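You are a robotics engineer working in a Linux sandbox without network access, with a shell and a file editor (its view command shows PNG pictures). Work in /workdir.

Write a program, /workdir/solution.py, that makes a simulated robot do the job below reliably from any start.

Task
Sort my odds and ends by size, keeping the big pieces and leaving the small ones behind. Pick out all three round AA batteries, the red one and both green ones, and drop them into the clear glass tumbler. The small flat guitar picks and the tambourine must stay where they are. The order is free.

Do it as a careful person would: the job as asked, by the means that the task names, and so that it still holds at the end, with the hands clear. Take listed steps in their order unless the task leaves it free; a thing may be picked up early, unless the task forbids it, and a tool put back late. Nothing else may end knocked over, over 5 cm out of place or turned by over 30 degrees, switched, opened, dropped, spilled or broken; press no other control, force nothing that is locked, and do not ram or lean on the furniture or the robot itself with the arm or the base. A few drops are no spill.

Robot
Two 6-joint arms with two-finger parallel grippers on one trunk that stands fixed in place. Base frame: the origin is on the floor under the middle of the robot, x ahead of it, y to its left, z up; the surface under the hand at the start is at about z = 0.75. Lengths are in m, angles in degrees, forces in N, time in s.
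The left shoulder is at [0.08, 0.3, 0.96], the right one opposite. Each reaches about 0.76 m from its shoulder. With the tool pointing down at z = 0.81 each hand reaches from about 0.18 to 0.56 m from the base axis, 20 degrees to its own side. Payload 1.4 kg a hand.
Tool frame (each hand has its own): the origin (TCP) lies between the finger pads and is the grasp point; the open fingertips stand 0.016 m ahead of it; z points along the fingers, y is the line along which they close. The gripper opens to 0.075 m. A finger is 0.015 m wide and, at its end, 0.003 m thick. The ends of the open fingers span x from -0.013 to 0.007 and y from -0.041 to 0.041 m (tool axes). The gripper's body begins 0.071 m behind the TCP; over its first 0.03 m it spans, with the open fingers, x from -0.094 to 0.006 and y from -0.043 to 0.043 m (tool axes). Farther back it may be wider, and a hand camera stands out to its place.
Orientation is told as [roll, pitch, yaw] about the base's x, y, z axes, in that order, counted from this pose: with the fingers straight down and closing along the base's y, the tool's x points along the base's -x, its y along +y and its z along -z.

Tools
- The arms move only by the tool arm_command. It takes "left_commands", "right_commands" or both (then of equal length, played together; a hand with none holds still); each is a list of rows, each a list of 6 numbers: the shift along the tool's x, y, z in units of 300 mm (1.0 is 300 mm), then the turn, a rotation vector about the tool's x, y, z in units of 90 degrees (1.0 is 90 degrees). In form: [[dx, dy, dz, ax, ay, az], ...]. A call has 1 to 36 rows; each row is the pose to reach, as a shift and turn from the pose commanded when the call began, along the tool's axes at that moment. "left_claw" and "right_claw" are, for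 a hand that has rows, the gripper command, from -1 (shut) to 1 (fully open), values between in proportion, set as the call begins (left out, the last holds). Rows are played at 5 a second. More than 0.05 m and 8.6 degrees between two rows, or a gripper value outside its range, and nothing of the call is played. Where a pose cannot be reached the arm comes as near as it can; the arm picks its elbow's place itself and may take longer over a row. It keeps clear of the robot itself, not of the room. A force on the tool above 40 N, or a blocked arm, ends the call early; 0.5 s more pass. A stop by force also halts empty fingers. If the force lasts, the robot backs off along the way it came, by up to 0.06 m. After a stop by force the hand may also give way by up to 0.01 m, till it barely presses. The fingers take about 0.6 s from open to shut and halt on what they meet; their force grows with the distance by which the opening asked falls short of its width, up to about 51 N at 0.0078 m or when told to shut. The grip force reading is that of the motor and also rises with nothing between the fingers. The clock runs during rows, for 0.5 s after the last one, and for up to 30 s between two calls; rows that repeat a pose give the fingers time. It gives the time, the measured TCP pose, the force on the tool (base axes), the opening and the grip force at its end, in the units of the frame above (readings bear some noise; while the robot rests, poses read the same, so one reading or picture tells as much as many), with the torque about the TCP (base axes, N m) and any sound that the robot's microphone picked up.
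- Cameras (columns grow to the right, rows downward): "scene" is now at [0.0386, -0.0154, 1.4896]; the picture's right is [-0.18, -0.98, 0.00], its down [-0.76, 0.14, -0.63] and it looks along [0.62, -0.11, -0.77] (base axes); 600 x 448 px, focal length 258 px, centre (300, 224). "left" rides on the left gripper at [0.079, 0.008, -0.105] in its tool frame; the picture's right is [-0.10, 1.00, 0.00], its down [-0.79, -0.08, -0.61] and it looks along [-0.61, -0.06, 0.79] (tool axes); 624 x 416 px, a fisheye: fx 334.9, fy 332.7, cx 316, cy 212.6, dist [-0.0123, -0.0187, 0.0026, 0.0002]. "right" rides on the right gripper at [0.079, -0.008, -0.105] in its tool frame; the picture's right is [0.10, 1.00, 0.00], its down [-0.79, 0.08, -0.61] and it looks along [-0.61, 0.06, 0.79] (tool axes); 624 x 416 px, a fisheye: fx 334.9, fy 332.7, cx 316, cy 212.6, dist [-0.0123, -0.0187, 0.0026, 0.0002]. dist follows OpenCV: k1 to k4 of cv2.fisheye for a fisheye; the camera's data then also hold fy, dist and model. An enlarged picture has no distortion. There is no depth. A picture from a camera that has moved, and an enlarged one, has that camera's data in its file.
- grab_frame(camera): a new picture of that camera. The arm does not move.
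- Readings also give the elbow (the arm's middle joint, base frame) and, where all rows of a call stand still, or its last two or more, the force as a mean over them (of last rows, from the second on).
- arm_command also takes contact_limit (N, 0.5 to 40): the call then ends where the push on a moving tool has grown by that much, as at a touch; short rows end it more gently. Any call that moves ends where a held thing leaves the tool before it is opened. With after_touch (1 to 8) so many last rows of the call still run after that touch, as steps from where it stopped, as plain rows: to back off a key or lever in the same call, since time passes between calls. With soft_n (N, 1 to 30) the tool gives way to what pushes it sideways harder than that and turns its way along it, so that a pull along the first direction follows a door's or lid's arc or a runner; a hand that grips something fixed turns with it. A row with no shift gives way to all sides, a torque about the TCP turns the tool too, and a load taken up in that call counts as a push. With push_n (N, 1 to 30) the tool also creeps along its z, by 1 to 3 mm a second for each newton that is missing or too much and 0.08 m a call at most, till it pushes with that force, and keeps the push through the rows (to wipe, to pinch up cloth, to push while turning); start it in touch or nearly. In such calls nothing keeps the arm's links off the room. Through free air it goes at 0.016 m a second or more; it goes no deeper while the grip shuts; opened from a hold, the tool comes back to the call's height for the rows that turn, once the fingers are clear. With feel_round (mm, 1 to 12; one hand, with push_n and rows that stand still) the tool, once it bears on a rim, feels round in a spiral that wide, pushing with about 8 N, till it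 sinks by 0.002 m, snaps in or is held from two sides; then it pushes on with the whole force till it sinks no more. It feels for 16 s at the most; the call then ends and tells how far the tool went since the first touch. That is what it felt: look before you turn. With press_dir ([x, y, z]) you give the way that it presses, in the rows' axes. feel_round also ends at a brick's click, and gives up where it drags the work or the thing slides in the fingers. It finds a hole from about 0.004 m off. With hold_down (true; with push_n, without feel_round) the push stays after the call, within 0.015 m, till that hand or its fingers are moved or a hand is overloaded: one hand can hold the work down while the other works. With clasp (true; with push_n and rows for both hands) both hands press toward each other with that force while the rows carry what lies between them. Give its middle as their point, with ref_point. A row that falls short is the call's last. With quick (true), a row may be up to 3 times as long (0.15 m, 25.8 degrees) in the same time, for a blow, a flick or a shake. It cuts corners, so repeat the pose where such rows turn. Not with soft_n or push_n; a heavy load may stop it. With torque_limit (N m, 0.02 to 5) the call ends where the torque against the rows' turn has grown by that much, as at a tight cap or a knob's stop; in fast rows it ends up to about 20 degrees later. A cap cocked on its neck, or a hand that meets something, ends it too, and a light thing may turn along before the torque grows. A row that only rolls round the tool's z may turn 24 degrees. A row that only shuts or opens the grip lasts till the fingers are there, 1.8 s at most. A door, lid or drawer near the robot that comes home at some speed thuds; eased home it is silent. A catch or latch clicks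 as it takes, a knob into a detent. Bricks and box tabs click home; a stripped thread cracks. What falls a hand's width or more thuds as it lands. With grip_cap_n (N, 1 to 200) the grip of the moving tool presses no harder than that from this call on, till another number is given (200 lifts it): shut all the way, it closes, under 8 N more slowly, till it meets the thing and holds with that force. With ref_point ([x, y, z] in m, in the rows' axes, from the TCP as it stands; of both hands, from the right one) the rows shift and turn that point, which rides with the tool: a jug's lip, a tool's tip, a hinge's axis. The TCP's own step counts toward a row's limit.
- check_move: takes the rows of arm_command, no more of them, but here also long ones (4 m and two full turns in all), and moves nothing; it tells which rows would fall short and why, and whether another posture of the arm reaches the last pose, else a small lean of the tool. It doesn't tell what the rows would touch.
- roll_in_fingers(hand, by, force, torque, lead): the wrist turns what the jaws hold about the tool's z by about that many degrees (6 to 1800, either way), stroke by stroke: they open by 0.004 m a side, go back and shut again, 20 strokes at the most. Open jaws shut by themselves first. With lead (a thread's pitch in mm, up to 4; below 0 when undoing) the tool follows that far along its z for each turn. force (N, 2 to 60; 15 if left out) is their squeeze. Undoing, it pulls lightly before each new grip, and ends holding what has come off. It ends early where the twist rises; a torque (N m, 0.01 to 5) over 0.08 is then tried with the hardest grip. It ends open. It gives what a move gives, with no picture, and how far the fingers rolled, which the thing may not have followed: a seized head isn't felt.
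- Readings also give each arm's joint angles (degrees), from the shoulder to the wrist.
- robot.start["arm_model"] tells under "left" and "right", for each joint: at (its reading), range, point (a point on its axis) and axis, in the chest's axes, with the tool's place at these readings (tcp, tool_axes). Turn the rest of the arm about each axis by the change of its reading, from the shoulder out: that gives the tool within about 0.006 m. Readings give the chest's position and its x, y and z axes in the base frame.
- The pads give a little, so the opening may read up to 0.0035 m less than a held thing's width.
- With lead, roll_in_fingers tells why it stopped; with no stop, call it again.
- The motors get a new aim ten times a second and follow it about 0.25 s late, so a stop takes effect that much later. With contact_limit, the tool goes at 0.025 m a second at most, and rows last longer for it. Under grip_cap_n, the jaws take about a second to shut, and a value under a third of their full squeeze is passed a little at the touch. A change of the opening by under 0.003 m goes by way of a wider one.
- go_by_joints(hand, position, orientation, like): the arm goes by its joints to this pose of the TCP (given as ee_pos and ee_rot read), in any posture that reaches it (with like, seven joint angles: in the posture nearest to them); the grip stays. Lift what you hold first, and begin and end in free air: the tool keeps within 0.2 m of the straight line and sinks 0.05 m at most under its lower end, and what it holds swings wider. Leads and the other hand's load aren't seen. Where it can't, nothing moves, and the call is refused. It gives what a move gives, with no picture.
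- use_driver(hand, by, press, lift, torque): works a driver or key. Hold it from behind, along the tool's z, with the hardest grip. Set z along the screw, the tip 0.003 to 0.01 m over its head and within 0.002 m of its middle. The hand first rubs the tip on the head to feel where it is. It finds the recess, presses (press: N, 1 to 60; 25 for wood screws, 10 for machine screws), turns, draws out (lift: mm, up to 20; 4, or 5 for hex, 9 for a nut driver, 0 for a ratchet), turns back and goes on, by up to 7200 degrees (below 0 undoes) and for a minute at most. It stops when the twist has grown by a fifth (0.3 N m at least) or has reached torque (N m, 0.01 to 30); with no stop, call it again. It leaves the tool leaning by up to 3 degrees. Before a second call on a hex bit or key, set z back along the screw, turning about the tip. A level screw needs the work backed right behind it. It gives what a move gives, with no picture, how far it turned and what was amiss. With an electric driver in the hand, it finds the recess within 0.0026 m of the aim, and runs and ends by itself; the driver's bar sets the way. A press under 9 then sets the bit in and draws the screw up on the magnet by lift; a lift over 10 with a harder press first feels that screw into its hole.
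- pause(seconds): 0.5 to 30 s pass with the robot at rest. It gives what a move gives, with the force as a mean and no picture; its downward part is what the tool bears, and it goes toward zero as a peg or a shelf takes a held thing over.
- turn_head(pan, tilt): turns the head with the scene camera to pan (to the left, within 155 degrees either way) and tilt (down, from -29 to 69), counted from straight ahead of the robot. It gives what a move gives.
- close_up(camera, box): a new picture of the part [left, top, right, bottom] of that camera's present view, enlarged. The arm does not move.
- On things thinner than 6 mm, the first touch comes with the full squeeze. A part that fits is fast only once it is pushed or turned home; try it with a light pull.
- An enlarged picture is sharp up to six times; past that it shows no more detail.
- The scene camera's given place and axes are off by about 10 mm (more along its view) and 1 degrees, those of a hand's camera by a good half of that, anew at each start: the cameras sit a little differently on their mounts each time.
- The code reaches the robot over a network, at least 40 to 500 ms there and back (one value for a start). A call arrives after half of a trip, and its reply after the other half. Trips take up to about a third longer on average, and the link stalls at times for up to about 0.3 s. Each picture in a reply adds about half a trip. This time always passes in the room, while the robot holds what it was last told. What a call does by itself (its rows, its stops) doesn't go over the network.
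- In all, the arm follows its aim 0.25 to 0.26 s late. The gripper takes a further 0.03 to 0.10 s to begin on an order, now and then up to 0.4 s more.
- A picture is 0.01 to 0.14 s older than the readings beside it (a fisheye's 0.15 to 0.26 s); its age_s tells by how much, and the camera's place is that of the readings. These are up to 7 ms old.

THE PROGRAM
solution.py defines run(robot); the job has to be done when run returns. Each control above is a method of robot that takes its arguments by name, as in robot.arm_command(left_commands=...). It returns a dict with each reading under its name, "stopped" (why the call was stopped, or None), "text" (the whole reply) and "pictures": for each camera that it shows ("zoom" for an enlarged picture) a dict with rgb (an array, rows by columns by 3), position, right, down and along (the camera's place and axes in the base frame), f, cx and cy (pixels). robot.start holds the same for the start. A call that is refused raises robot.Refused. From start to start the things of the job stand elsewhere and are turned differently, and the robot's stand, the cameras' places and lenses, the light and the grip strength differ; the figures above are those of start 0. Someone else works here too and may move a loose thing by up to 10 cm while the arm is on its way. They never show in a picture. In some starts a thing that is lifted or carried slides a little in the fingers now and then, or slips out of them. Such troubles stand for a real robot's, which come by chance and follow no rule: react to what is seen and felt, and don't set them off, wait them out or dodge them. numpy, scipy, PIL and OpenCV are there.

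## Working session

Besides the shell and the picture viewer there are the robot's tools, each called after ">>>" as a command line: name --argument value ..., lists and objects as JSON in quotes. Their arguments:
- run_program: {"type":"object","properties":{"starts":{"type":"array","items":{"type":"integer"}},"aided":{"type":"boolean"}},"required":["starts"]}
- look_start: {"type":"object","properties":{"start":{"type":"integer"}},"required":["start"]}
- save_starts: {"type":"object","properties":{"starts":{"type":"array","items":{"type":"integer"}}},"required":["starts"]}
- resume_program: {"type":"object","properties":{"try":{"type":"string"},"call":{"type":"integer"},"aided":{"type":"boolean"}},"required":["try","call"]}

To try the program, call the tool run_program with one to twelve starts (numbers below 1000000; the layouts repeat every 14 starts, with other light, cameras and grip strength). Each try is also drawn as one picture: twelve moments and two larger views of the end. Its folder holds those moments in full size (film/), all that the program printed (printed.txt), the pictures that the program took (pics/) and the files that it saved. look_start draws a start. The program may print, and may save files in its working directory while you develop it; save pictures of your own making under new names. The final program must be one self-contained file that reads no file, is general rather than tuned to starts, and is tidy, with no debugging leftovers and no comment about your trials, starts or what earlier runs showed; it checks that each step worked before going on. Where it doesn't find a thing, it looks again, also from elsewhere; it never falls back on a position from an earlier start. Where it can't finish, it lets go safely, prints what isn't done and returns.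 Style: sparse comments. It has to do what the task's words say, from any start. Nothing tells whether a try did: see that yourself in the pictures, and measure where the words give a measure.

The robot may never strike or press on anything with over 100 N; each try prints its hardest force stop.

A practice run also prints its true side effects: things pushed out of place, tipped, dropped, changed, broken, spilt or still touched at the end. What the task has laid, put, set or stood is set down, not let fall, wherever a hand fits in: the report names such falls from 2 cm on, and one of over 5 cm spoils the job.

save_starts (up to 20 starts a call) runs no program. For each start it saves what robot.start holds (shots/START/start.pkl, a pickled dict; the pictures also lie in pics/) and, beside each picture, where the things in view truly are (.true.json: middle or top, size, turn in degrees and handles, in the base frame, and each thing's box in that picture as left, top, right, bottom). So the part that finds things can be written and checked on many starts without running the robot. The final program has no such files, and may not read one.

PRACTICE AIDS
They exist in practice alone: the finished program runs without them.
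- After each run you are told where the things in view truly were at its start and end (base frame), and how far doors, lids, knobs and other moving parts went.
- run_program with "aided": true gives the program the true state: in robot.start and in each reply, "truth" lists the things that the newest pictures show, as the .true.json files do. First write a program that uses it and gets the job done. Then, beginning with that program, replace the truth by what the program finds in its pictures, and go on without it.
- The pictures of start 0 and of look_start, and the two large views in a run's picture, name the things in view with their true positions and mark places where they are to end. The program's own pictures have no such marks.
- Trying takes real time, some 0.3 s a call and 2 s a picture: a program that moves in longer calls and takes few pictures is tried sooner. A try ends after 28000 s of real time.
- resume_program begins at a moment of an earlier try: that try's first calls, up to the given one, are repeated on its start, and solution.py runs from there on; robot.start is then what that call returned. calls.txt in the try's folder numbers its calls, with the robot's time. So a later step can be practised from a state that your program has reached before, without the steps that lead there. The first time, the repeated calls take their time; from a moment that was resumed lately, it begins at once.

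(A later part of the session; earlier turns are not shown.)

```bash
cd /workdir; cat dev/p5_job.py dev/harness.py
```

```text
# ---------------------------------------------------------------- the job

class Job:
    def __init__(self, robot):
        self.robot = robot
        self.arms = [Arm(robot, "right"), Arm(robot, "left")]
        self.overview = None
        self.delivered = []

    def scene_view(self, xs, ys):
        """An enlarged scene picture of that part of the table."""
        if self.overview is None:
            self.robot.turn_head(pan=0, tilt=62)
            self.overview = View(self.robot.grab_frame(camera="scene")["pictures"]["scene"])
        pixels = self.overview.project(grid(xs, ys, [TABLE_Z + 0.02]).reshape(-1, 3))
        pixels = np.clip(pixels, 0, self.overview.rgb.shape[1::-1])
        box = [int(v) for v in (*pixels.min(0), *pixels.max(0))]
        return View(self.robot.close_up(camera="scene", box=box)["pictures"]["zoom"])

    def survey(self):
        return read_layout([self.scene_view((0.19, 0.64), ys)
                            for ys in ((-0.36, 0.14), (-0.06, 0.44))])

    def choose(self, layout):
        """The battery that is easiest to take, and how."""
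        options = []
        for arm in self.arms:
            onward = min(release_tilt(arm, layout.glass)[0], RELAY_COST)
            for battery in layout.batteries:
                grip = cheapest(grips(arm, battery, layout))
                if grip:
                    options.append((grip.cost + onward, battery, grip))
        return min(options, key=lambda option: option[0], default=(0, None, None))[1:]

    def spot(self, arm, battery, reach):
        """Looks with the hand; gives the battery as it now lies (or None) and all small things."""
        view = arm.look()
        view.eye = view.eye - arm.height_error * UP
        support = battery.centre[2] - CELL_R
        seen = find_batteries(view, support)
        picks = find_picks(view) if support > TABLE_Z + 0.02 else []
        near = [b for b in seen if b.colour == battery.colour
                and span(b.centre, battery.centre) < reach]
        return min(near, key=lambda b: span(b.centre, battery.centre), default=None), seen, picks

    def pick_up(self, battery, grip, layout):
        """Gives the grip and the battery's outline in the tool frame, or None."""
        arm = grip.arm
        arm.move(hover(grip.pose), FULL_OPENING)
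        found, seen, picks = self.spot(arm, battery, 0.05)
        if found is None or arm.camera_shift is None:
            return None
        offset = found.centre - battery.centre
        local = Layout(None if layout.tambourine is None else layout.tambourine + offset,
                       layout.glass + offset, seen, picks)
        grip = cheapest(g for g in grips(arm, found, local) if abs(g.pose.yaw - grip.pose.yaw) < 25)
        if grip is None:
            return None
        planned = found

        def pose_for(now):
            turn = wrap(now.yaw - planned.yaw, 180)
            lever = Rotation.from_euler("z", turn, degrees=True).apply(
                grip.pose.position - planned.centre)
            return replace(grip.pose, position=now.centre + lever + arm.height_error * UP,
                           yaw=grip.pose.yaw + turn)

        for _ in range(3):
            arm.lower_to(pose_for(found).moved(0.035 * UP), opening=grip.opening, stride=0.015)
            found = self.spot(arm, found, 0.018)[0]
            if found is None or abs(wrap(found.yaw - planned.yaw, 180)) > 15:
                return None
            if not arm.touch_down(pose_for(found)):
                return None
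            error = arm.pose.position[2] - grip.pose.position[2]
            if abs(error) > 0.03:
                return None
            arm.height_error = error
            found = self.spot(arm, found, 0.025)[0]
            if found is None:
                return None
            miss = pose_for(found).position - arm.pose.position
            if (abs(miss @ heading(grip.pose.yaw)) < (0.009 if grip.width < 0.02 else 0.004)
                    and abs(miss @ heading(grip.pose.yaw + 90)) < (grip.opening - grip.width) / 2):
                arm.set_fingers(0.0, grip_cap_n=35)
                if grip.holds():
                    pose = arm.pose
                    held = (cell_points(found) - pose.position) @ pose.axes
                    held += arm.height_error * UP @ pose.axes
                    return grip, held - [0, held[:, 1].mean(), 0]
                arm.set_fingers(grip.opening)
            arm.rise(arm.pose.position[2] + 0.06)
        return None

    def sight_rim(self, arm, guess, reach):
        """The rim's middle in the arm's own readings, or None."""
        rim = find_rim_near(arm.look(), guess, reach)
        if rim is None:
            return None
        # The glass stands upright, so its seeming lean is the error in the hand's read turn.
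        tcp = arm.pose.position
        return tcp + Rotation.from_rotvec([*rim.lean, 0]).inv().apply(rim.centre - tcp)

    def drop_in(self, grip, held, glass):
        """Lowers the battery into the tumbler and lets go; False if it didn't come to that."""
        arm = grip.arm
        rim = glass + arm.glass_error
        cost, tilt = release_tilt(arm, rim)
        if not np.isfinite(cost):
            return False
        yaw = arm.chain.bearing(rim)
        if not (arm.move(rim_lookout(rim, yaw, min(tilt, 46)), stride=0.025) and grip.holds()):
            return False
        rim = self.sight_rim(arm, rim, 0.054)
        if rim is None:
            return False
        arm.glass_error = rim - glass
        cost, tilt = release_tilt(arm, rim)
        if not np.isfinite(cost):
            return False
        for _ in range(4):
            goal = release_pose(rim, yaw, tilt, held)
            rise = max(rim[2] + 0.012 - goal.place(held)[:, 2].min(),
                       rim[2] + 0.055 - goal.place(CAMERA)[2])
            if not (arm.lower_to(goal.moved(rise * UP), stride=0.015) and grip.holds()):
                return False
            rim = self.sight_rim(arm, rim, 0.018)
            if rim is None:
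                return False
            goal = release_pose(rim, yaw, tilt, held)
            if span(goal.position, arm.pose.position) < 0.005:
                break
        else:
            return False
        for above in (0.018, 0.0):
            if not (arm.lower_to(goal.moved(above * UP), stride=0.008, hold=0) and grip.holds()):
                return False
        if span(goal.position, arm.pose.position) > 0.008 or arm.lag[2] > 0.02:
            return False
        arm.set_fingers(RELEASE_OPENING)
        arm.rise(rim[2] + 0.07)
        return True

    def work(self):
        for _ in range(12):
            for arm in self.arms:
                arm.park()
            layout = self.survey()
            if layout.glass is None or not layout.batteries:
                break
            battery, grip = self.choose(layout)
            if grip is None:
                break
            taken = self.pick_up(battery, grip, layout)
            if taken is None:
                continue
            grip, held = taken
            for _ in range(3):
                grip.arm.rise()
                if not grip.holds():
                    break
                if self.drop_in(grip, held, layout.glass):
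                    self.delivered.append(battery.colour)
                    break
                if grip.holds():
                    grip.arm.rise()
                    grip.arm.move(hover(grip.pose).moved([0, -0.1 if grip.arm.side == "right" else 0.0, 0]))
                    layout = self.survey()
        print("delivered", self.delivered)


def run(robot):
    Job(robot).work()


# ==== development harness
import pickle, time, traceback
np.set_printoptions(precision=4, suppress=True, linewidth=250)
_T = open('trace.txt', 'w')
def _p(*a): print(*a, file=_T, flush=True)
def _f(v):
    if isinstance(v, np.ndarray): return str(np.round(v*1000,1).tolist()) if v.size <= 3 else f'arr{np.round(v.mean(0)*1000,1).tolist()}'
    if isinstance(v, Battery): return f'{v.colour[0]}{_f(v.centre)}@{v.yaw:.0f}'
    if isinstance(v, Pose): return f'{_f(v.position)}y{v.yaw:.0f}t{v.tilt:.0f}'
    if isinstance(v, Grip): return f'Grip({v.arm.side} {_f(v.pose)} o{v.opening} c{v.cost:.2f})'
    if isinstance(v, Layout): return f'Layout(t{_f(v.tambourine)} g{_f(v.glass)} {_f(v.batteries)} picks {len(v.picks)})'
    if isinstance(v, Rim): return f'Rim({v.share:.2f} {_f(v.centre)} {np.degrees(v.lean).round(1)})'
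    if isinstance(v, (list, tuple)): return '[' + ' '.join(map(_f, v)) + ']'
    if isinstance(v, float): return f'{v:.3f}'
    if type(v).__name__=='Load': return f'Load({_f(v.grip)} {_f(v.outline)})'
    return str(v)[:60]
class _Spy:
    def __init__(s, robot):
        s.r = robot; s.start = robot.start; s.Refused = robot.Refused; s.log = [('start', {}, robot.start)]; s.known = []; s.events=[]; s.last=robot.start
        s.note(robot.start, 0, None)
    def note(s, r, n, side):
        out = ''
        for t in r.get('truth') or []:
            if t['name'] not in ('aa battery', 'tumbler', 'tambourine', 'guitar pick'): continue
            c = np.array(t['centre'])
            if side and t['name'] == 'aa battery' and np.linalg.norm(c - s.last[side+'_ee_pos']) < 0.05 and s.last[side+'_grip_force'] > 5 and s.last[side+'_gripper_width']>0.005:
                a = s.last[side+'_ee_rot']; R = tool_axes(a[2], -a[1], a[0])
                out += f" HELD{_f(c)} tool{np.round((c - s.last[side+'_ee_pos']) @ R*1000).tolist()} h{t['foot_top_z']}"
            elif not any(k[0] == t['name'] and np.linalg.norm(k[1] - c) < (0.0035 if t['name']=='aa battery' else 0.0018) for k in s.known):
                s.known.append((t['name'], c)); out += f" NEW {t['name']}{_f(c)}@{t['yaw']}"
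        if n == 0: _p(out)
        return out
    def __getattr__(s, name):
        def call(**k):
            r = getattr(s.r, name)(**k)
            s.log.append((name, k, r)); n = len(s.log) - 1
            if 'time' in r: s.last = r
            side = 'left' if 'left_commands' in k else 'right' if 'right_commands' in k else k.get('hand')
            if side and 'time' in r:
                extra = [l for l in r['text'].split('\n') if not l.startswith(('time', 'left_', 'right_', 'chest', 'head', 'left joints allow', 'right joints allow'))]
                _p(f"  {n} {r['time']} {side[0]} {_f(np.array(r[side+'_ee_pos']))} {r[side+'_ee_rot']} Fz{r[side+'_force'][2]} w{r[side+'_gripper_width']}" + s.note(r, n, side), r['stopped'] or '', extra or '')
                if r['stopped'] or extra: s.events.append((n, r['stopped'], extra))
            else: _p(f"  {n} {name} {k.get('camera','')}" + s.note(r, n, k.get('camera') if k.get('camera') in ('left','right') else None))
            return r
        return call
def _trace(owner, name):
    fn = getattr(owner, name, None) if not isinstance(owner, dict) else owner.get(name)
    if fn is None: return
    def w(*a, **k):
        t = time.process_time(); r = fn(*a, **k); _p(f'{name} -> {_f(r)} ({time.process_time()-t:.1f}s)'); return r
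    if isinstance(owner, dict): owner[name] = w
    else: setattr(owner, name, w)
for _n in ('survey', 'search', 'choose', 'spot', 'pick_up', 'sight_rim', 'drop_in', 'set_down', 'deliver', 'contents', 'find_glass_again'): _trace(Job, _n)
_trace(Arm, 'touch_down')
for _n in ('find_camera_shift', 'find_rim_near', 'release_pose'): _trace(globals(), _n)
_run = run
def run(robot):
    spy = _Spy(robot)
    try: _run(spy)
    except Exception: traceback.print_exc(file=_T); print(traceback.format_exc()[-600:])
    finally:
        pickle.dump(spy.log, open('log.pkl', 'wb')); print('events', str(spy.events)[:300])
```

```bash
cd /workdir; cut -c1-230 runs/004_start10/trace.txt
```

```text
 NEW aa battery[465.0, -10.0, 805.0]@-90.0 NEW tumbler[454.0, 112.0, 796.0]@-173.0 NEW aa battery[375.0, -10.0, 805.0]@-90.0 NEW aa battery[390.0, -95.0, 805.0]@-90.0 NEW guitar pick[474.0, -89.0, 799.0]@-90.0 NEW guitar pick[419.
  1 0.8 r [395.1, -300.7, 895.1] [0.4, 1.0, 0.1] Fz-1.9 w0.0751  
  2 2.7 r [249.6, -448.8, 995.6] [0.5, 0.7, -0.2] Fz-2.8 w0.0751  
  3 3.5 l [394.9, 301.3, 895.2] [-0.4, 0.9, 0.0] Fz-2.9 w0.0752  
  4 5.5 l [249.3, 449.9, 996.1] [-0.5, 0.8, 0.3] Fz-1.0 w0.0752  
  5 turn_head 
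  6 grab_frame scene
  7 close_up scene
  8 close_up scene
survey -> Layout(t[436.0, -60.0, 798.0] g[472.9, 103.6, 842.0] [r[484.8, -20.1, 805.1]@89 g[407.4, -106.2, 805.1]@-90 g[392.6, -19.5, 805.1]@90 r[602.5, -69.0, 757.1]@-3] picks 2) (1.2s)
choose -> [g[407.4, -106.2, 805.1]@-90 Grip(right [407.4, -102.2, 814.0]y90t0 o0.034 c0.00)] (0.3s)
  9 12.6 r [406.0, -123.8, 903.8] [-0.3, -0.3, 89.4] Fz-0.3 w0.0751  
  10 close_up right
find_camera_shift -> [3.4, -0.1, 2.2] (0.4s)
spot -> [g[393.1, -87.8, 805.1]@-85 [r[551.6, -125.9, 805.1]@89 r[462.1, 6.8, 805.1]@-87 g[393.1, -87.8, 805.1]@-85 g[370.8, -3.9, 805.1]@-84] [[479.7, -74.0, 798.0] [420.1, -38.8, 798.0]]] (0.9s)
  11 15.4 r [395.4, -83.6, 849.3] [-0.7, -0.6, 94.8] Fz2.0 w0.0341  
  12 close_up right
spot -> [g[394.5, -86.1, 805.1]@-85 [g[394.5, -86.1, 805.1]@-85 g[372.2, -1.3, 805.1]@-84] [[482.1, -71.9, 798.0]]] (0.2s)
  13 17.3 r [395.6, -81.7, 816.9] [-0.7, -0.5, 94.9] Fz1.7 w0.0341  
  14 18.0 r [395.7, -81.6, 815.6] [-0.8, -0.6, 94.9] Fz3.0 w0.034  
touch_down -> True (0.0s)
  15 close_up right
spot -> [g[393.9, -86.8, 805.1]@-85 [g[393.9, -86.8, 805.1]@-85 g[371.3, -2.5, 805.1]@-84] [[480.5, -72.6, 798.0]]] (0.1s)
  16 20.7 r [397.7, -81.1, 815.2] [-1.4, -0.5, 94.9] Fz3.2 w0.0135 HELD[395.0, -95.0, 805.0] tool[14.0, 4.0, 10.0] h[0.796, 0.815]  
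pick_up -> [Grip(right [392.7, -83.8, 814.0]y95t0 o0.034 c0.00) arr[5.4, -0.0, 8.3]] (1.2s)
  17 22.5 r [392.0, -85.6, 893.6] [1.0, 0.8, 95.0] Fz-3.2 w0.0135 HELD[389.0, -99.0, 883.0] tool[13.0, 4.0, 11.0] h[0.873, 0.894]  
  18 25.5 r [453.6, 83.5, 920.7] [0.1, -41.0, 44.5] Fz-0.6 w0.0135 HELD[453.0, 78.0, 904.0] tool[14.0, -4.0, 10.0] h[0.88, 0.927]  
  19 close_up right HELD[453.0, 78.0, 904.0] tool[14.0, -4.0, 10.0] h[0.88, 0.927]
find_rim_near -> Rim(0.92 [457.7, 117.4, 847.9] [-0.4 -4.2]) (0.2s)
sight_rim -> [452.3, 117.9, 848.1] (0.2s)
release_pose -> [450.9, 116.5, 852.1]y44t42 (0.0s)
  20 27.3 r [448.3, 111.8, 887.0] [0.1, -41.2, 44.6] Fz-0.8 w0.0135 HELD[448.0, 105.0, 870.0] tool[15.0, -5.0, 9.0] h[0.846, 0.893]  
  21 close_up right HELD[448.0, 105.0, 870.0] tool[15.0, -5.0, 9.0] h[0.846, 0.893]
find_rim_near -> Rim(0.90 [456.0, 119.1, 848.2] [-0.2 -4.2]) (0.1s)
sight_rim -> [453.2, 119.2, 847.8] (0.1s)
release_pose -> [451.8, 117.8, 851.8]y44t42 (0.0s)
release_pose -> [451.8, 117.8, 851.8]y44t42 (0.0s)
  22 28.6 r [449.5, 113.6, 886.3] [0.1, -41.3, 44.5] Fz-1.5 w0.0135 HELD[449.0, 107.0, 869.0] tool[15.0, -4.0, 10.0] h[0.846, 0.893]  
  23 close_up right HELD[449.0, 107.0, 869.0] tool[15.0, -4.0, 10.0] h[0.846, 0.893]
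find_rim_near -> Rim(0.89 [456.3, 119.2, 848.3] [-0.2 -4.2]) (0.1s)
sight_rim -> [453.5, 119.3, 847.9] (0.1s)
release_pose -> [452.1, 117.9, 851.9]y44t42 (0.0s)
release_pose -> [452.1, 117.9, 851.9]y44t42 (0.0s)
  24 29.8 r [449.5, 113.7, 886.4] [0.1, -41.3, 44.5] Fz-0.2 w0.0135 HELD[449.0, 107.0, 869.0] tool[15.0, -4.0, 10.0] h[0.846, 0.893]  
  25 close_up right HELD[449.0, 107.0, 869.0] tool[15.0, -4.0, 10.0] h[0.846, 0.893]
find_rim_near -> Rim(0.91 [456.2, 119.1, 848.3] [-0.2 -4.2]) (0.1s)
sight_rim -> [453.4, 119.3, 848.0] (0.1s)
release_pose -> [452.0, 117.9, 852.0]y44t42 (0.0s)
  26 31.2 r [453.9, 118.9, 873.4] [0.1, -42.5, 44.5] Fz1.4 w0.0135 HELD[454.0, 112.0, 856.0] tool[15.0, -5.0, 10.0] h[0.833, 0.88]  
  27 32.4 r [452.3, 117.8, 850.2] [0.1, -42.3, 44.5] Fz2.9 w0.0135 HELD[453.0, 111.0, 833.0] tool[15.0, -5.0, 10.0] h[0.809, 0.857]  
  28 34.0 r [453.0, 117.5, 850.0] [-0.2, -42.4, 44.5] Fz1.0 w0.0203 NEW aa battery[453.0, 125.0, 769.0]@-177.0  
  29 35.6 r [451.3, 114.9, 905.4] [-0.2, -40.7, 44.5] Fz-3.3 w0.0203  
drop_in -> True (0.6s)
  30 39.8 r [249.2, -447.0, 999.6] [-0.1, -0.4, 0.1] Fz-2.9 w0.0203  
  31 close_up scene
  32 close_up scene
survey -> Layout(t[434.0, -60.0, 798.0] g[472.9, 103.5, 842.0] [r[486.3, -20.1, 805.1]@89 g[394.1, -19.6, 805.1]@-90 r[602.6, -69.0, 757.1]@-3] picks 2) (1.3s)
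choose -> [g[394.1, -19.6, 805.1]@-90 Grip(right [394.1, -16.7, 814.6]y90t7 o0.034 c0.05)] (0.2s)
  33 45.5 r [396.1, -38.8, 904.6] [-0.3, -6.9, 89.8] Fz-1.7 w0.0752  
  34 close_up right
spot -> [g[379.6, -1.7, 805.1]@-85 [r[471.0, 8.0, 805.1]@-88 g[379.6, -1.7, 805.1]@-85 g[440.9, 101.6, 805.1]@15] [[487.1, -72.4, 798.0] [427.7, -36.9, 798.0]]] (0.2s)
  35 47.8 r [382.0, 1.5, 852.3] [-0.8, -7.5, 94.9] Fz1.9 w0.0338  
  36 close_up right
spot -> [g[380.2, 0.1, 805.1]@-85 [r[472.8, 10.2, 805.1]@-89 g[380.2, 0.1, 805.1]@-85] [[428.8, -35.1, 798.0]]] (0.2s)
  37 49.7 r [381.4, 4.3, 819.6] [-0.8, -7.5, 95.0] Fz1.1 w0.0338  
  38 50.5 r [381.9, 4.3, 817.6] [-0.8, -7.6, 95.0] Fz2.4 w0.0338  
  39 51.3 r [381.9, 4.4, 817.3] [-0.8, -7.5, 95.0] Fz4.3 w0.0337  
touch_down -> True (0.0s)
  40 close_up right
spot -> [g[379.2, -1.2, 805.1]@-85 [r[471.2, 10.6, 805.1]@89 g[379.2, -1.2, 805.1]@-85] [[427.1, -36.1, 798.0]]] (0.2s)
  41 54.0 r [384.8, 5.8, 817.0] [-1.7, -7.6, 95.2] Fz3.4 w0.0132 HELD[383.0, -10.0, 805.0] tool[17.0, 4.0, 10.0] h[0.795, 0.815]  
pick_up -> [Grip(right [379.3, 1.2, 814.6]y95t7 o0.034 c0.05) arr[7.6, 0.0, 8.1]] (0.6s)
  42 55.8 r [379.0, -1.1, 891.3] [0.5, -5.7, 95.0] Fz-2.6 w0.0132 HELD[376.0, -16.0, 879.0] tool[16.0, 4.0, 11.0] h[0.868, 0.89]  
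  43 58.6 r [434.0, 96.7, 923.3] [-0.3, -40.9, 47.1] Fz1.2 w0.0132 HELD[433.0, 90.0, 905.0] tool[16.0, -4.0, 10.0] h[0.883, 0.927]  
  44 close_up right HELD[433.0, 90.0, 905.0] tool[16.0, -4.0, 10.0] h[0.883, 0.927]
find_rim_near -> Rim(0.92 [458.2, 119.1, 849.7] [-0.2 -4.3]) (0.2s)
sight_rim -> [452.6, 119.4, 848.2] (0.3s)
release_pose -> [452.6, 119.4, 852.2]y47t42 (0.0s)
  45 60.5 r [450.8, 115.6, 887.4] [-0.3, -41.5, 47.1] Fz-0.4 w0.0132 HELD[450.0, 109.0, 869.0] tool[16.0, -4.0, 10.0] h[0.848, 0.891]  
  46 close_up right HELD[450.0, 109.0, 869.0] tool[16.0, -4.0, 10.0] h[0.848, 0.891]
find_rim_near -> Rim(0.92 [456.7, 119.3, 848.2] [-0.3 -4.3]) (0.1s)
sight_rim -> [453.7, 119.5, 847.8] (0.2s)
release_pose -> [453.7, 119.5, 851.8]y47t42 (0.0s)
  47 62.0 r [455.1, 120.0, 872.7] [-0.3, -42.6, 47.1] Fz1.0 w0.0132 HELD[455.0, 113.0, 855.0] tool[16.0, -5.0, 10.0] h[0.833, 0.877]  
  48 63.1 r [454.5, 119.9, 851.3] [-0.3, -42.6, 47.1] Fz1.7 w0.0132 HELD[454.0, 113.0, 834.0] tool[16.0, -4.0, 9.0] h[0.811, 0.856]  
  49 64.9 r [454.4, 119.7, 850.8] [-0.2, -42.5, 47.1] Fz0.9 w0.0202 NEW aa battery[442.0, 122.0, 776.0]@-133.0 NEW aa battery[454.0, 101.0, 769.0]@180.0  
  50 66.5 r [453.1, 117.7, 906.4] [-0.2, -40.9, 47.1] Fz-1.2 w0.0202  
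drop_in -> True (0.4s)
  51 70.8 r [250.0, -447.7, 998.7] [0.0, -0.2, -0.1] Fz-0.9 w0.0202  
  52 close_up scene
  53 close_up scene
survey -> Layout(t[434.0, -60.0, 798.0] g[472.9, 103.6, 842.0] [r[486.3, -20.3, 805.1]@89 r[602.4, -69.0, 757.1]@-3] picks 2) (1.0s)
choose -> [r[486.3, -20.3, 805.1]@89 Grip(right [486.3, -19.3, 815.1]y89t21 o0.034 c0.55)] (0.1s)
  54 76.3 r [486.6, -42.3, 905.2] [-0.5, -20.9, 88.9] Fz-1.7 w0.075  
  55 close_up right
spot -> [r[472.4, -3.3, 805.1]@-85 [r[581.6, -63.4, 805.1]@5 r[472.4, -3.3, 805.1]@-85 g[447.7, 53.4, 805.1]@-78] [[488.3, -81.3, 798.0] [431.7, -47.2, 798.0]]] (0.5s)
  56 78.7 r [474.6, -1.2, 857.3] [-0.9, -21.3, 94.7] Fz1.9 w0.034 NEW aa battery[413.0, 0.0, 805.0]@-23.0  
  57 close_up right
spot -> [None [r[431.2, -2.4, 805.1]@-22 g[448.4, 62.4, 805.1]@-76] [[431.7, -44.5, 798.0]]] (0.2s)
pick_up -> None (0.7s)
  58 80.2 r [473.1, -2.6, 906.4] [-0.7, -21.2, 94.6] Fz-2.6 w0.034  
  59 84.2 r [250.5, -448.0, 998.9] [0.2, -0.3, -0.2] Fz-2.0 w0.034  
  60 close_up scene
  61 close_up scene
survey -> Layout(t[434.0, -60.0, 798.0] g[472.9, 103.6, 842.0] [r[431.3, -9.9, 805.1]@-23 r[602.4, -69.0, 757.1]@-3] picks 2) (1.1s)
choose -> [r[431.3, -9.9, 805.1]@-23 Grip(right [434.0, -11.1, 814.6]y-23t7 o0.034 c0.07)] (0.2s)
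  62 89.8 r [416.0, -4.1, 905.0] [0.6, -6.8, -23.0] Fz-1.3 w0.0749  
  63 close_up right
spot -> [r[410.2, 5.6, 805.1]@-18 [r[410.2, 5.6, 805.1]@-18] [[482.1, -79.1, 798.0] [422.8, -43.1, 798.0]]] (0.3s)
  64 91.9 r [415.0, 5.1, 852.3] [0.4, -7.3, -18.7] Fz-1.1 w0.034  
  65 close_up right
spot -> [r[409.0, 6.1, 805.1]@-18 [r[409.0, 6.1, 805.1]@-18] [[421.7, -42.3, 798.0]]] (0.3s)
  66 94.1 r [413.7, 4.9, 823.3] [0.6, -7.5, -18.2] Fz0.5 w0.034  
  67 94.9 r [414.7, 5.6, 819.9] [0.7, -7.6, -18.2] Fz1.6 w0.034  
  68 95.7 r [414.3, 6.0, 816.5] [0.7, -7.6, -18.1] Fz2.8 w0.034  
  69 96.5 r [414.3, 6.1, 816.3] [0.7, -7.6, -18.1] Fz4.8 w0.034  
touch_down -> True (0.0s)
  70 close_up right
spot -> [r[408.4, 6.8, 805.1]@-18 [r[408.4, 6.8, 805.1]@-18 r[555.0, -24.3, 805.1]@2 r[523.9, -27.0, 805.1]@90 r[551.1, -41.7, 805.1]@2 r[535.4, -57.5, 805.1]@-1] [[419.9, -42.9, 798.0]]] (0.4s)
  71 99.4 r [413.6, 5.3, 816.3] [0.5, -7.6, -17.9] Fz4.7 w0.0132 HELD[414.0, 0.0, 805.0] tool[-0.0, -5.0, 11.0] h[0.795, 0.816]  
pick_up -> [Grip(right [413.0, 4.6, 814.6]y-18t7 o0.034 c0.05) arr[6.6, -0.0, 8.7]] (1.1s)
  72 101.2 r [410.1, 2.3, 892.5] [-1.1, -6.5, -17.7] Fz-2.9 w0.0132 HELD[410.0, -2.0, 881.0] tool[0.0, -4.0, 12.0] h[0.87, 0.891]  
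  73 104.6 r [433.6, 99.3, 923.3] [-0.2, -40.8, 46.8] Fz0.8 w0.0132 HELD[433.0, 96.0, 907.0] tool[13.0, -2.0, 11.0] h[0.885, 0.929]  
  74 close_up right HELD[433.0, 96.0, 907.0] tool[13.0, -2.0, 11.0] h[0.885, 0.929]
find_rim_near -> Rim(1.00 [459.9, 117.9, 849.9] [-0.1 -4.3]) (0.2s)
sight_rim -> [454.4, 118.1, 848.2] (0.3s)
release_pose -> [453.7, 117.3, 852.2]y47t42 (0.0s)
  75 106.5 r [448.7, 114.1, 885.5] [-0.2, -41.3, 46.8] Fz-1.3 w0.0132 HELD[448.0, 110.0, 869.0] tool[13.0, -2.0, 10.0] h[0.847, 0.892]  
  76 close_up right HELD[448.0, 110.0, 869.0] tool[13.0, -2.0, 10.0] h[0.847, 0.892]
find_rim_near -> Rim(0.91 [458.6, 117.6, 848.2] [-0.1 -4.3]) (0.1s)
sight_rim -> [455.9, 117.7, 847.6] (0.2s)
release_pose -> [455.2, 117.0, 851.6]y47t42 (0.0s)
release_pose -> [455.2, 117.0, 851.6]y47t42 (0.0s)
  77 107.8 r [451.2, 115.0, 886.4] [-0.2, -41.6, 46.8] Fz-0.2 w0.0132 HELD[450.0, 111.0, 870.0] tool[14.0, -2.0, 10.0] h[0.848, 0.893]  
  78 close_up right HELD[450.0, 111.0, 870.0] tool[14.0, -2.0, 10.0] h[0.848, 0.893]
find_rim_near -> Rim(0.92 [458.7, 117.5, 848.3] [-0.2 -4.2]) (0.1s)
sight_rim -> [455.9, 117.6, 847.8] (0.2s)
release_pose -> [455.2, 116.9, 851.8]y47t42 (0.0s)
  79 109.2 r [454.8, 118.4, 871.9] [-0.2, -42.5, 46.8] Fz1.2 w0.0132 HELD[454.0, 115.0, 856.0] tool[13.0, -2.0, 10.0] h[0.834, 0.878]  
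  80 110.4 r [455.2, 117.8, 851.3] [-0.2, -42.4, 46.8] Fz1.6 w0.0132 HELD[455.0, 114.0, 836.0] tool[12.0, -2.0, 9.0] h[0.813, 0.858]  
  81 112.0 r [455.4, 117.5, 850.5] [-0.1, -42.5, 46.7] Fz0.9 w0.0203 NEW aa battery[465.0, 112.0, 779.0]@70.0  
  82 113.7 r [453.5, 114.6, 905.7] [-0.1, -40.9, 46.7] Fz-2.6 w0.0203  
drop_in -> True (0.6s)
  83 117.9 r [250.0, -447.4, 998.4] [-0.1, -0.4, 0.0] Fz-3.9 w0.0203  
  84 close_up scene
  85 close_up scene
survey -> Layout(t[434.0, -60.0, 798.0] g[472.8, 103.6, 842.0] [r[602.5, -69.0, 757.1]@-3] picks 2) (1.0s)
choose -> [r[602.5, -69.0, 757.1]@-3 Grip(right [602.5, -69.0, 766.9]y-3t28 o0.034 c8.57)] (0.1s)
  86 123.6 r [582.6, -69.6, 903.1] [0.2, -28.2, -3.0] Fz-0.6 w0.0746  
  87 close_up right
spot -> [None [r[860.6, -127.3, 757.1]@-80 r[1112.7, 307.0, 757.1]@33 r[1075.7, 284.5, 757.1]@32 r[1147.7, 330.0, 757.1]@30 r[1189.2, 354.3, 757.1]@18 r[1031.7, 259.2, 757.1]@30] []] (1.2s)
pick_up -> None (1.2s)
  88 128.5 r [250.1, -448.0, 996.5] [0.3, 0.5, -0.2] Fz-0.5 w0.0746  
  89 close_up scene
  90 close_up scene
survey -> Layout(t[434.0, -60.0, 798.0] g[472.8, 103.6, 842.0] [r[602.4, -69.0, 757.1]@-3] picks 2) (1.1s)
choose -> [r[602.4, -69.0, 757.1]@-3 Grip(right [602.4, -69.0, 766.9]y-3t28 o0.034 c8.58)] (0.1s)
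  91 134.2 r [582.3, -68.7, 903.8] [0.2, -28.2, -2.9] Fz0.1 w0.0746  
  92 close_up right
spot -> [None [r[859.6, -127.1, 757.1]@-80 r[1111.4, 307.2, 757.1]@31 r[1146.4, 329.5, 757.1]@31 r[1064.3, 278.9, 757.1]@31 r[1184.2, 352.1, 757.1]@18 r[1041.5, 264.9, 757.1]@30] []] (1.2s)
pick_up -> None (1.2s)
  93 139.0 r [249.8, -447.9, 996.0] [0.3, 0.5, -0.1] Fz-0.6 w0.0746  
  94 close_up scene
  95 close_up scene
survey -> Layout(t[434.0, -60.0, 798.0] g[472.8, 103.6, 842.0] [r[602.4, -69.0, 757.1]@-3] picks 2) (1.0s)
choose -> [r[602.4, -69.0, 757.1]@-3 Grip(right [602.4, -69.0, 766.9]y-3t28 o0.034 c8.57)] (0.1s)
  96 144.7 r [581.9, -69.4, 903.5] [0.3, -28.0, -3.0] Fz-0.5 w0.0746  
  97 close_up right
spot -> [None [r[858.7, -126.8, 757.1]@-78 r[1118.4, 311.2, 757.1]@32 r[1081.8, 288.4, 757.1]@32 r[1143.4, 328.2, 757.1]@29 r[1047.2, 268.3, 757.1]@30] []] (1.1s)
pick_up -> None (1.1s)
  98 149.6 r [250.7, -447.5, 995.7] [0.6, 0.4, 0.0] Fz0.0 w0.0746  
  99 close_up scene
  100 close_up scene
survey -> Layout(t[434.0, -60.0, 798.0] g[472.8, 103.6, 842.0] [r[602.5, -69.0, 757.1]@-3] picks 2) (1.1s)
choose -> [r[602.5, -69.0, 757.1]@-3 Grip(right [602.5, -69.0, 766.9]y-3t28 o0.034 c8.57)] (0.1s)
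  101 155.3 r [582.1, -70.2, 901.3] [0.1, -27.7, -2.9] Fz-0.4 w0.0746  
  102 close_up right
spot -> [None [r[858.3, -127.7, 757.1]@-80 r[1108.7, 303.6, 757.1]@32 r[1061.7, 274.8, 757.1]@32 r[1143.5, 325.7, 757.1]@31 r[1174.8, 347.0, 757.1]@28 r[1038.4, 261.2, 757.1]@31 g[1278.2, 432.7, 757.1]@34 g[1303.2, 449.3, 757.1]@3
pick_up -> None (2.8s)
  103 161.8 r [250.6, -447.9, 996.4] [0.5, 0.3, -0.1] Fz-3.2 w0.0746  
  104 close_up scene
  105 close_up scene
survey -> Layout(t[434.0, -60.0, 798.0] g[472.8, 103.6, 842.0] [r[602.3, -68.8, 757.1]@-4] picks 2) (1.1s)
choose -> [r[602.3, -68.8, 757.1]@-4 Grip(right [602.3, -68.8, 766.9]y-4t28 o0.034 c8.62)] (0.1s)
  106 167.6 r [582.1, -69.2, 904.5] [0.3, -28.2, -3.4] Fz-0.3 w0.0746  
  107 close_up right
spot -> [None [r[862.4, -126.8, 757.1]@-78 r[1103.4, 300.8, 757.1]@32 r[1076.4, 284.9, 757.1]@30 r[1148.3, 329.7, 757.1]@29 r[1181.5, 350.3, 757.1]@30 r[1206.6, 350.7, 757.1]@30 r[1043.4, 265.7, 757.1]@29] []] (1.5s)
pick_up -> None (1.5s)
  108 172.8 r [251.0, -447.6, 995.2] [0.5, 0.1, -0.1] Fz-3.1 w0.0746  
  109 close_up scene
  110 close_up scene
survey -> Layout(t[434.0, -60.0, 798.0] g[472.8, 103.5, 842.0] [r[602.5, -69.0, 757.1]@-3] picks 2) (1.1s)
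choose -> [r[602.5, -69.0, 757.1]@-3 Grip(right [602.5, -69.0, 766.9]y-3t28 o0.034 c8.57)] (0.1s)
  111 178.6 r [581.9, -69.0, 903.4] [0.4, -27.9, -3.1] Fz0.3 w0.0746  
  112 close_up right
spot -> [None [r[857.3, -127.7, 757.1]@-79 r[1099.6, 300.5, 757.1]@31 r[1124.8, 316.5, 757.1]@30 r[1053.5, 270.7, 757.1]@33 r[1163.6, 342.7, 757.1]@17 r[1030.4, 259.3, 757.1]@28] []] (1.2s)
pick_up -> None (1.2s)
  113 183.5 r [250.6, -447.4, 996.8] [0.4, 0.3, 0.1] Fz-1.6 w0.0746  
  114 close_up scene
  115 close_up scene
survey -> Layout(t[434.0, -60.0, 798.0] g[472.8, 103.6, 842.0] [r[602.4, -69.0, 757.1]@-3] picks 2) (1.1s)
choose -> [r[602.4, -69.0, 757.1]@-3 Grip(right [602.4, -69.0, 766.9]y-3t28 o0.034 c8.57)] (0.1s)
  116 189.2 r [582.1, -69.5, 902.1] [0.2, -28.0, -3.0] Fz-1.2 w0.0746  
  117 close_up right
spot -> [None [r[859.4, -127.7, 757.1]@-80 r[1103.6, 303.0, 757.1]@31 r[1057.3, 273.6, 757.1]@33 r[1138.9, 325.1, 757.1]@30 r[1162.1, 341.5, 757.1]@28 r[1024.5, 257.1, 757.1]@28] []] (1.3s)
pick_up -> None (1.3s)
  118 194.2 r [249.1, -448.4, 996.6] [0.5, 0.4, 0.1] Fz-2.2 w0.0746  
  119 close_up scene
  120 close_up scene
survey -> Layout(t[434.0, -60.0, 798.0] g[472.8, 103.6, 842.0] [r[602.4, -69.0, 757.1]@-3] picks 2) (1.1s)
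choose -> [r[602.4, -69.0, 757.1]@-3 Grip(right [602.5, -69.0, 766.9]y-3t28 o0.034 c8.57)] (0.1s)
  121 200.0 r [581.7, -69.2, 902.8] [0.3, -27.8, -3.0] Fz-1.7 w0.0746  
  122 close_up right
spot -> [None [r[863.7, -158.6, 757.1]@-82 r[1102.7, 301.6, 757.1]@31 r[1127.2, 317.0, 757.1]@31 r[1066.4, 278.8, 757.1]@33 r[1171.5, 343.3, 757.1]@30 r[1033.9, 260.3, 757.1]@29 g[1176.8, 367.1, 757.1]@33 g[1203.7, 383.5, 757.1]@3
pick_up -> None (4.6s)
```

```bash
cd /workdir; ls runs/004_start10 runs/004_start10/pics | head -80; cat dev/mont.py; grep -n "None\|False\|NEW" runs/004_start3/trace.txt runs/004_start1/trace.txt runs/004_start12/trace.txt| cut -c1-220
```

```text
runs/004_start10:
calls.txt
film
film.png
log.pkl
pics
printed.txt
solution.py
trace.txt

runs/004_start10/pics:
000_left.json
000_left.png
000_right.json
000_right.png
000_scene.json
000_scene.png
007_scene.json
007_scene.png
008_zoom.json
008_zoom.png
009_zoom.json
009_zoom.png
012_zoom.json
012_zoom.png
014_zoom.json
014_zoom.png
018_zoom.json
018_zoom.png
023_zoom.json
023_zoom.png
025_zoom.json
025_zoom.png
027_zoom.json
027_zoom.png
029_zoom.json
029_zoom.png
037_zoom.json
037_zoom.png
038_zoom.json
038_zoom.png
041_zoom.json
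041_zoom.png
043_zoom.json
043_zoom.png
048_zoom.json
048_zoom.png
053_zoom.json
053_zoom.png
055_zoom.json
055_zoom.png
063_zoom.json
063_zoom.png
064_zoom.json
064_zoom.png
067_zoom.json
067_zoom.png
069_zoom.json
069_zoom.png
073_zoom.json
073_zoom.png
074_zoom.json
074_zoom.png
077_zoom.json
077_zoom.png
079_zoom.json
079_zoom.png
085_zoom.json
085_zoom.png
090_zoom.json
090_zoom.png
093_zoom.json
093_zoom.png
095_zoom.json
095_zoom.png
102_zoom.json
102_zoom.png
103_zoom.json
103_zoom.png
106_zoom.json
import sys, cv2, numpy as np
def mont(ims, cols, w, out, labels=None):
    h=max(int(round(i.shape[0]*w/i.shape[1])) for i in ims)
    T=[]
    for k,i in enumerate(ims):
        r=cv2.resize(i,(w,int(round(i.shape[0]*w/i.shape[1]))),interpolation=cv2.INTER_AREA if w<i.shape[1] else cv2.INTER_CUBIC)
        if r.ndim==2: r=np.dstack([r]*3)
        t=np.zeros((h,w,3),np.uint8); t[:r.shape[0]]=r
        if labels: cv2.putText(t,str(labels[k]),(4,14),cv2.FONT_HERSHEY_SIMPLEX,0.45,(255,255,0),1,cv2.LINE_AA)
        T.append(t)
    while len(T)%cols: T.append(np.zeros_like(T[0]))
    cv2.imwrite(out,np.vstack([np.hstack(T[k:k+cols]) for k in range(0,len(T),cols)]))
if __name__=='__main__':
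    out,cols,w=sys.argv[1],int(sys.argv[2]),int(sys.argv[3])
    mont([cv2.imread(f) for f in sys.argv[4:]],cols,w,out,['/'.join(f.split('/')[-3::2]) for f in sys.argv[4:]])
runs/004_start3/trace.txt:1: NEW aa battery[465.0, -60.0, 805.0]@-90.0 NEW tumbler[407.0, 94.0, 796.0]@-170.0 NEW aa battery[375.0, -60.0, 805.0]@-90.0 NEW aa battery[390.0, -145.0, 805.0]@-90.0 NEW guitar pick[474.0, -1
runs/004_start3/trace.txt:38:  23 29.4 r [404.1, 99.3, 850.9] [0.2, -42.3, 50.6] Fz1.3 w0.0204 NEW aa battery[407.0, 103.0, 769.0]@-151.0  
runs/004_start3/trace.txt:91:  50 63.0 r [404.1, 99.4, 851.1] [-0.1, -42.2, 49.4] Fz1.7 w0.02 NEW aa battery[398.0, 104.0, 769.0]@-136.0 NEW aa battery[415.0, 88.0, 769.0]@-142.0  
runs/004_start3/trace.txt:144:  77 95.3 r [403.1, 98.1, 850.5] [0.0, -42.3, 49.1] Fz1.0 w0.0202 NEW aa battery[409.0, 97.0, 773.0]@-133.0 NEW aa battery[416.0, 84.0, 769.0]@-140.0  
runs/004_start1/trace.txt:1: NEW aa battery[465.0, -60.0, 805.0]@-90.0 NEW tumbler[398.0, 195.0, 796.0]@163.0 NEW aa battery[375.0, -60.0, 805.0]@-90.0 NEW aa battery[390.0, -145.0, 805.0]@-90.0 NEW guitar pick[474.0, -1
runs/004_start1/trace.txt:37:  22 33.4 r [393.1, 205.8, 860.1] [0.0, -42.3, 57.2] Fz1.6 w0.0201 NEW aa battery[403.0, 194.0, 769.0]@-114.0  
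runs/004_start1/trace.txt:78:  45 68.8 r [391.5, 207.6, 858.7] [0.3, -42.4, 56.7] Fz1.7 w0.0202 NEW aa battery[384.0, 190.0, 775.0]@108.0 NEW aa battery[409.0, 190.0, 769.0]@-114.0  
runs/004_start1/trace.txt:119:  68 103.9 r [393.0, 208.7, 857.5] [0.0, -42.2, 57.0] Fz0.5 w0.0201 NEW aa battery[396.0, 201.0, 775.0]@-90.0 NEW aa battery[384.0, 193.0, 769.0]@98.0  
runs/004_start12/trace.txt:1: NEW aa battery[515.0, -60.0, 805.0]@-90.0 NEW tumbler[452.0, 152.0, 796.0]@64.0 NEW aa battery[425.0, -60.0, 805.0]@-90.0 NEW aa battery[440.0, -145.0, 805.0]@-90.0 NEW guitar pick[524.0, -1
runs/004_start12/trace.txt:44:  25 31.9 r [453.9, 147.5, 846.2] [0.1, -42.4, 49.7] Fz0.9 w0.0204 NEW aa battery[434.0, 159.0, 788.0]@153.0  
runs/004_start12/trace.txt:79:  46 61.3 r [452.0, 151.2, 846.4] [0.5, -42.3, 48.8] Fz1.2 w0.0204 NEW aa battery[457.0, 157.0, 769.0]@-136.0 NEW aa battery[438.0, 159.0, 787.0]@84.0  
runs/004_start12/trace.txt:120:  69 92.6 r [453.6, 150.9, 845.5] [0.5, -42.3, 48.8] Fz0.0 w0.0202 NEW aa battery[455.0, 169.0, 780.0]@-8.0  
```

```bash
cd /workdir; python dev/mont.py pics/m1.png 2 600 runs/004_start10/pics/007_scene.png runs/004_start10/pics/008_zoom.png runs/004_start10/pics/102_zoom.png runs/004_start10/pics/106_zoom.png
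```

```text
(no output)
```

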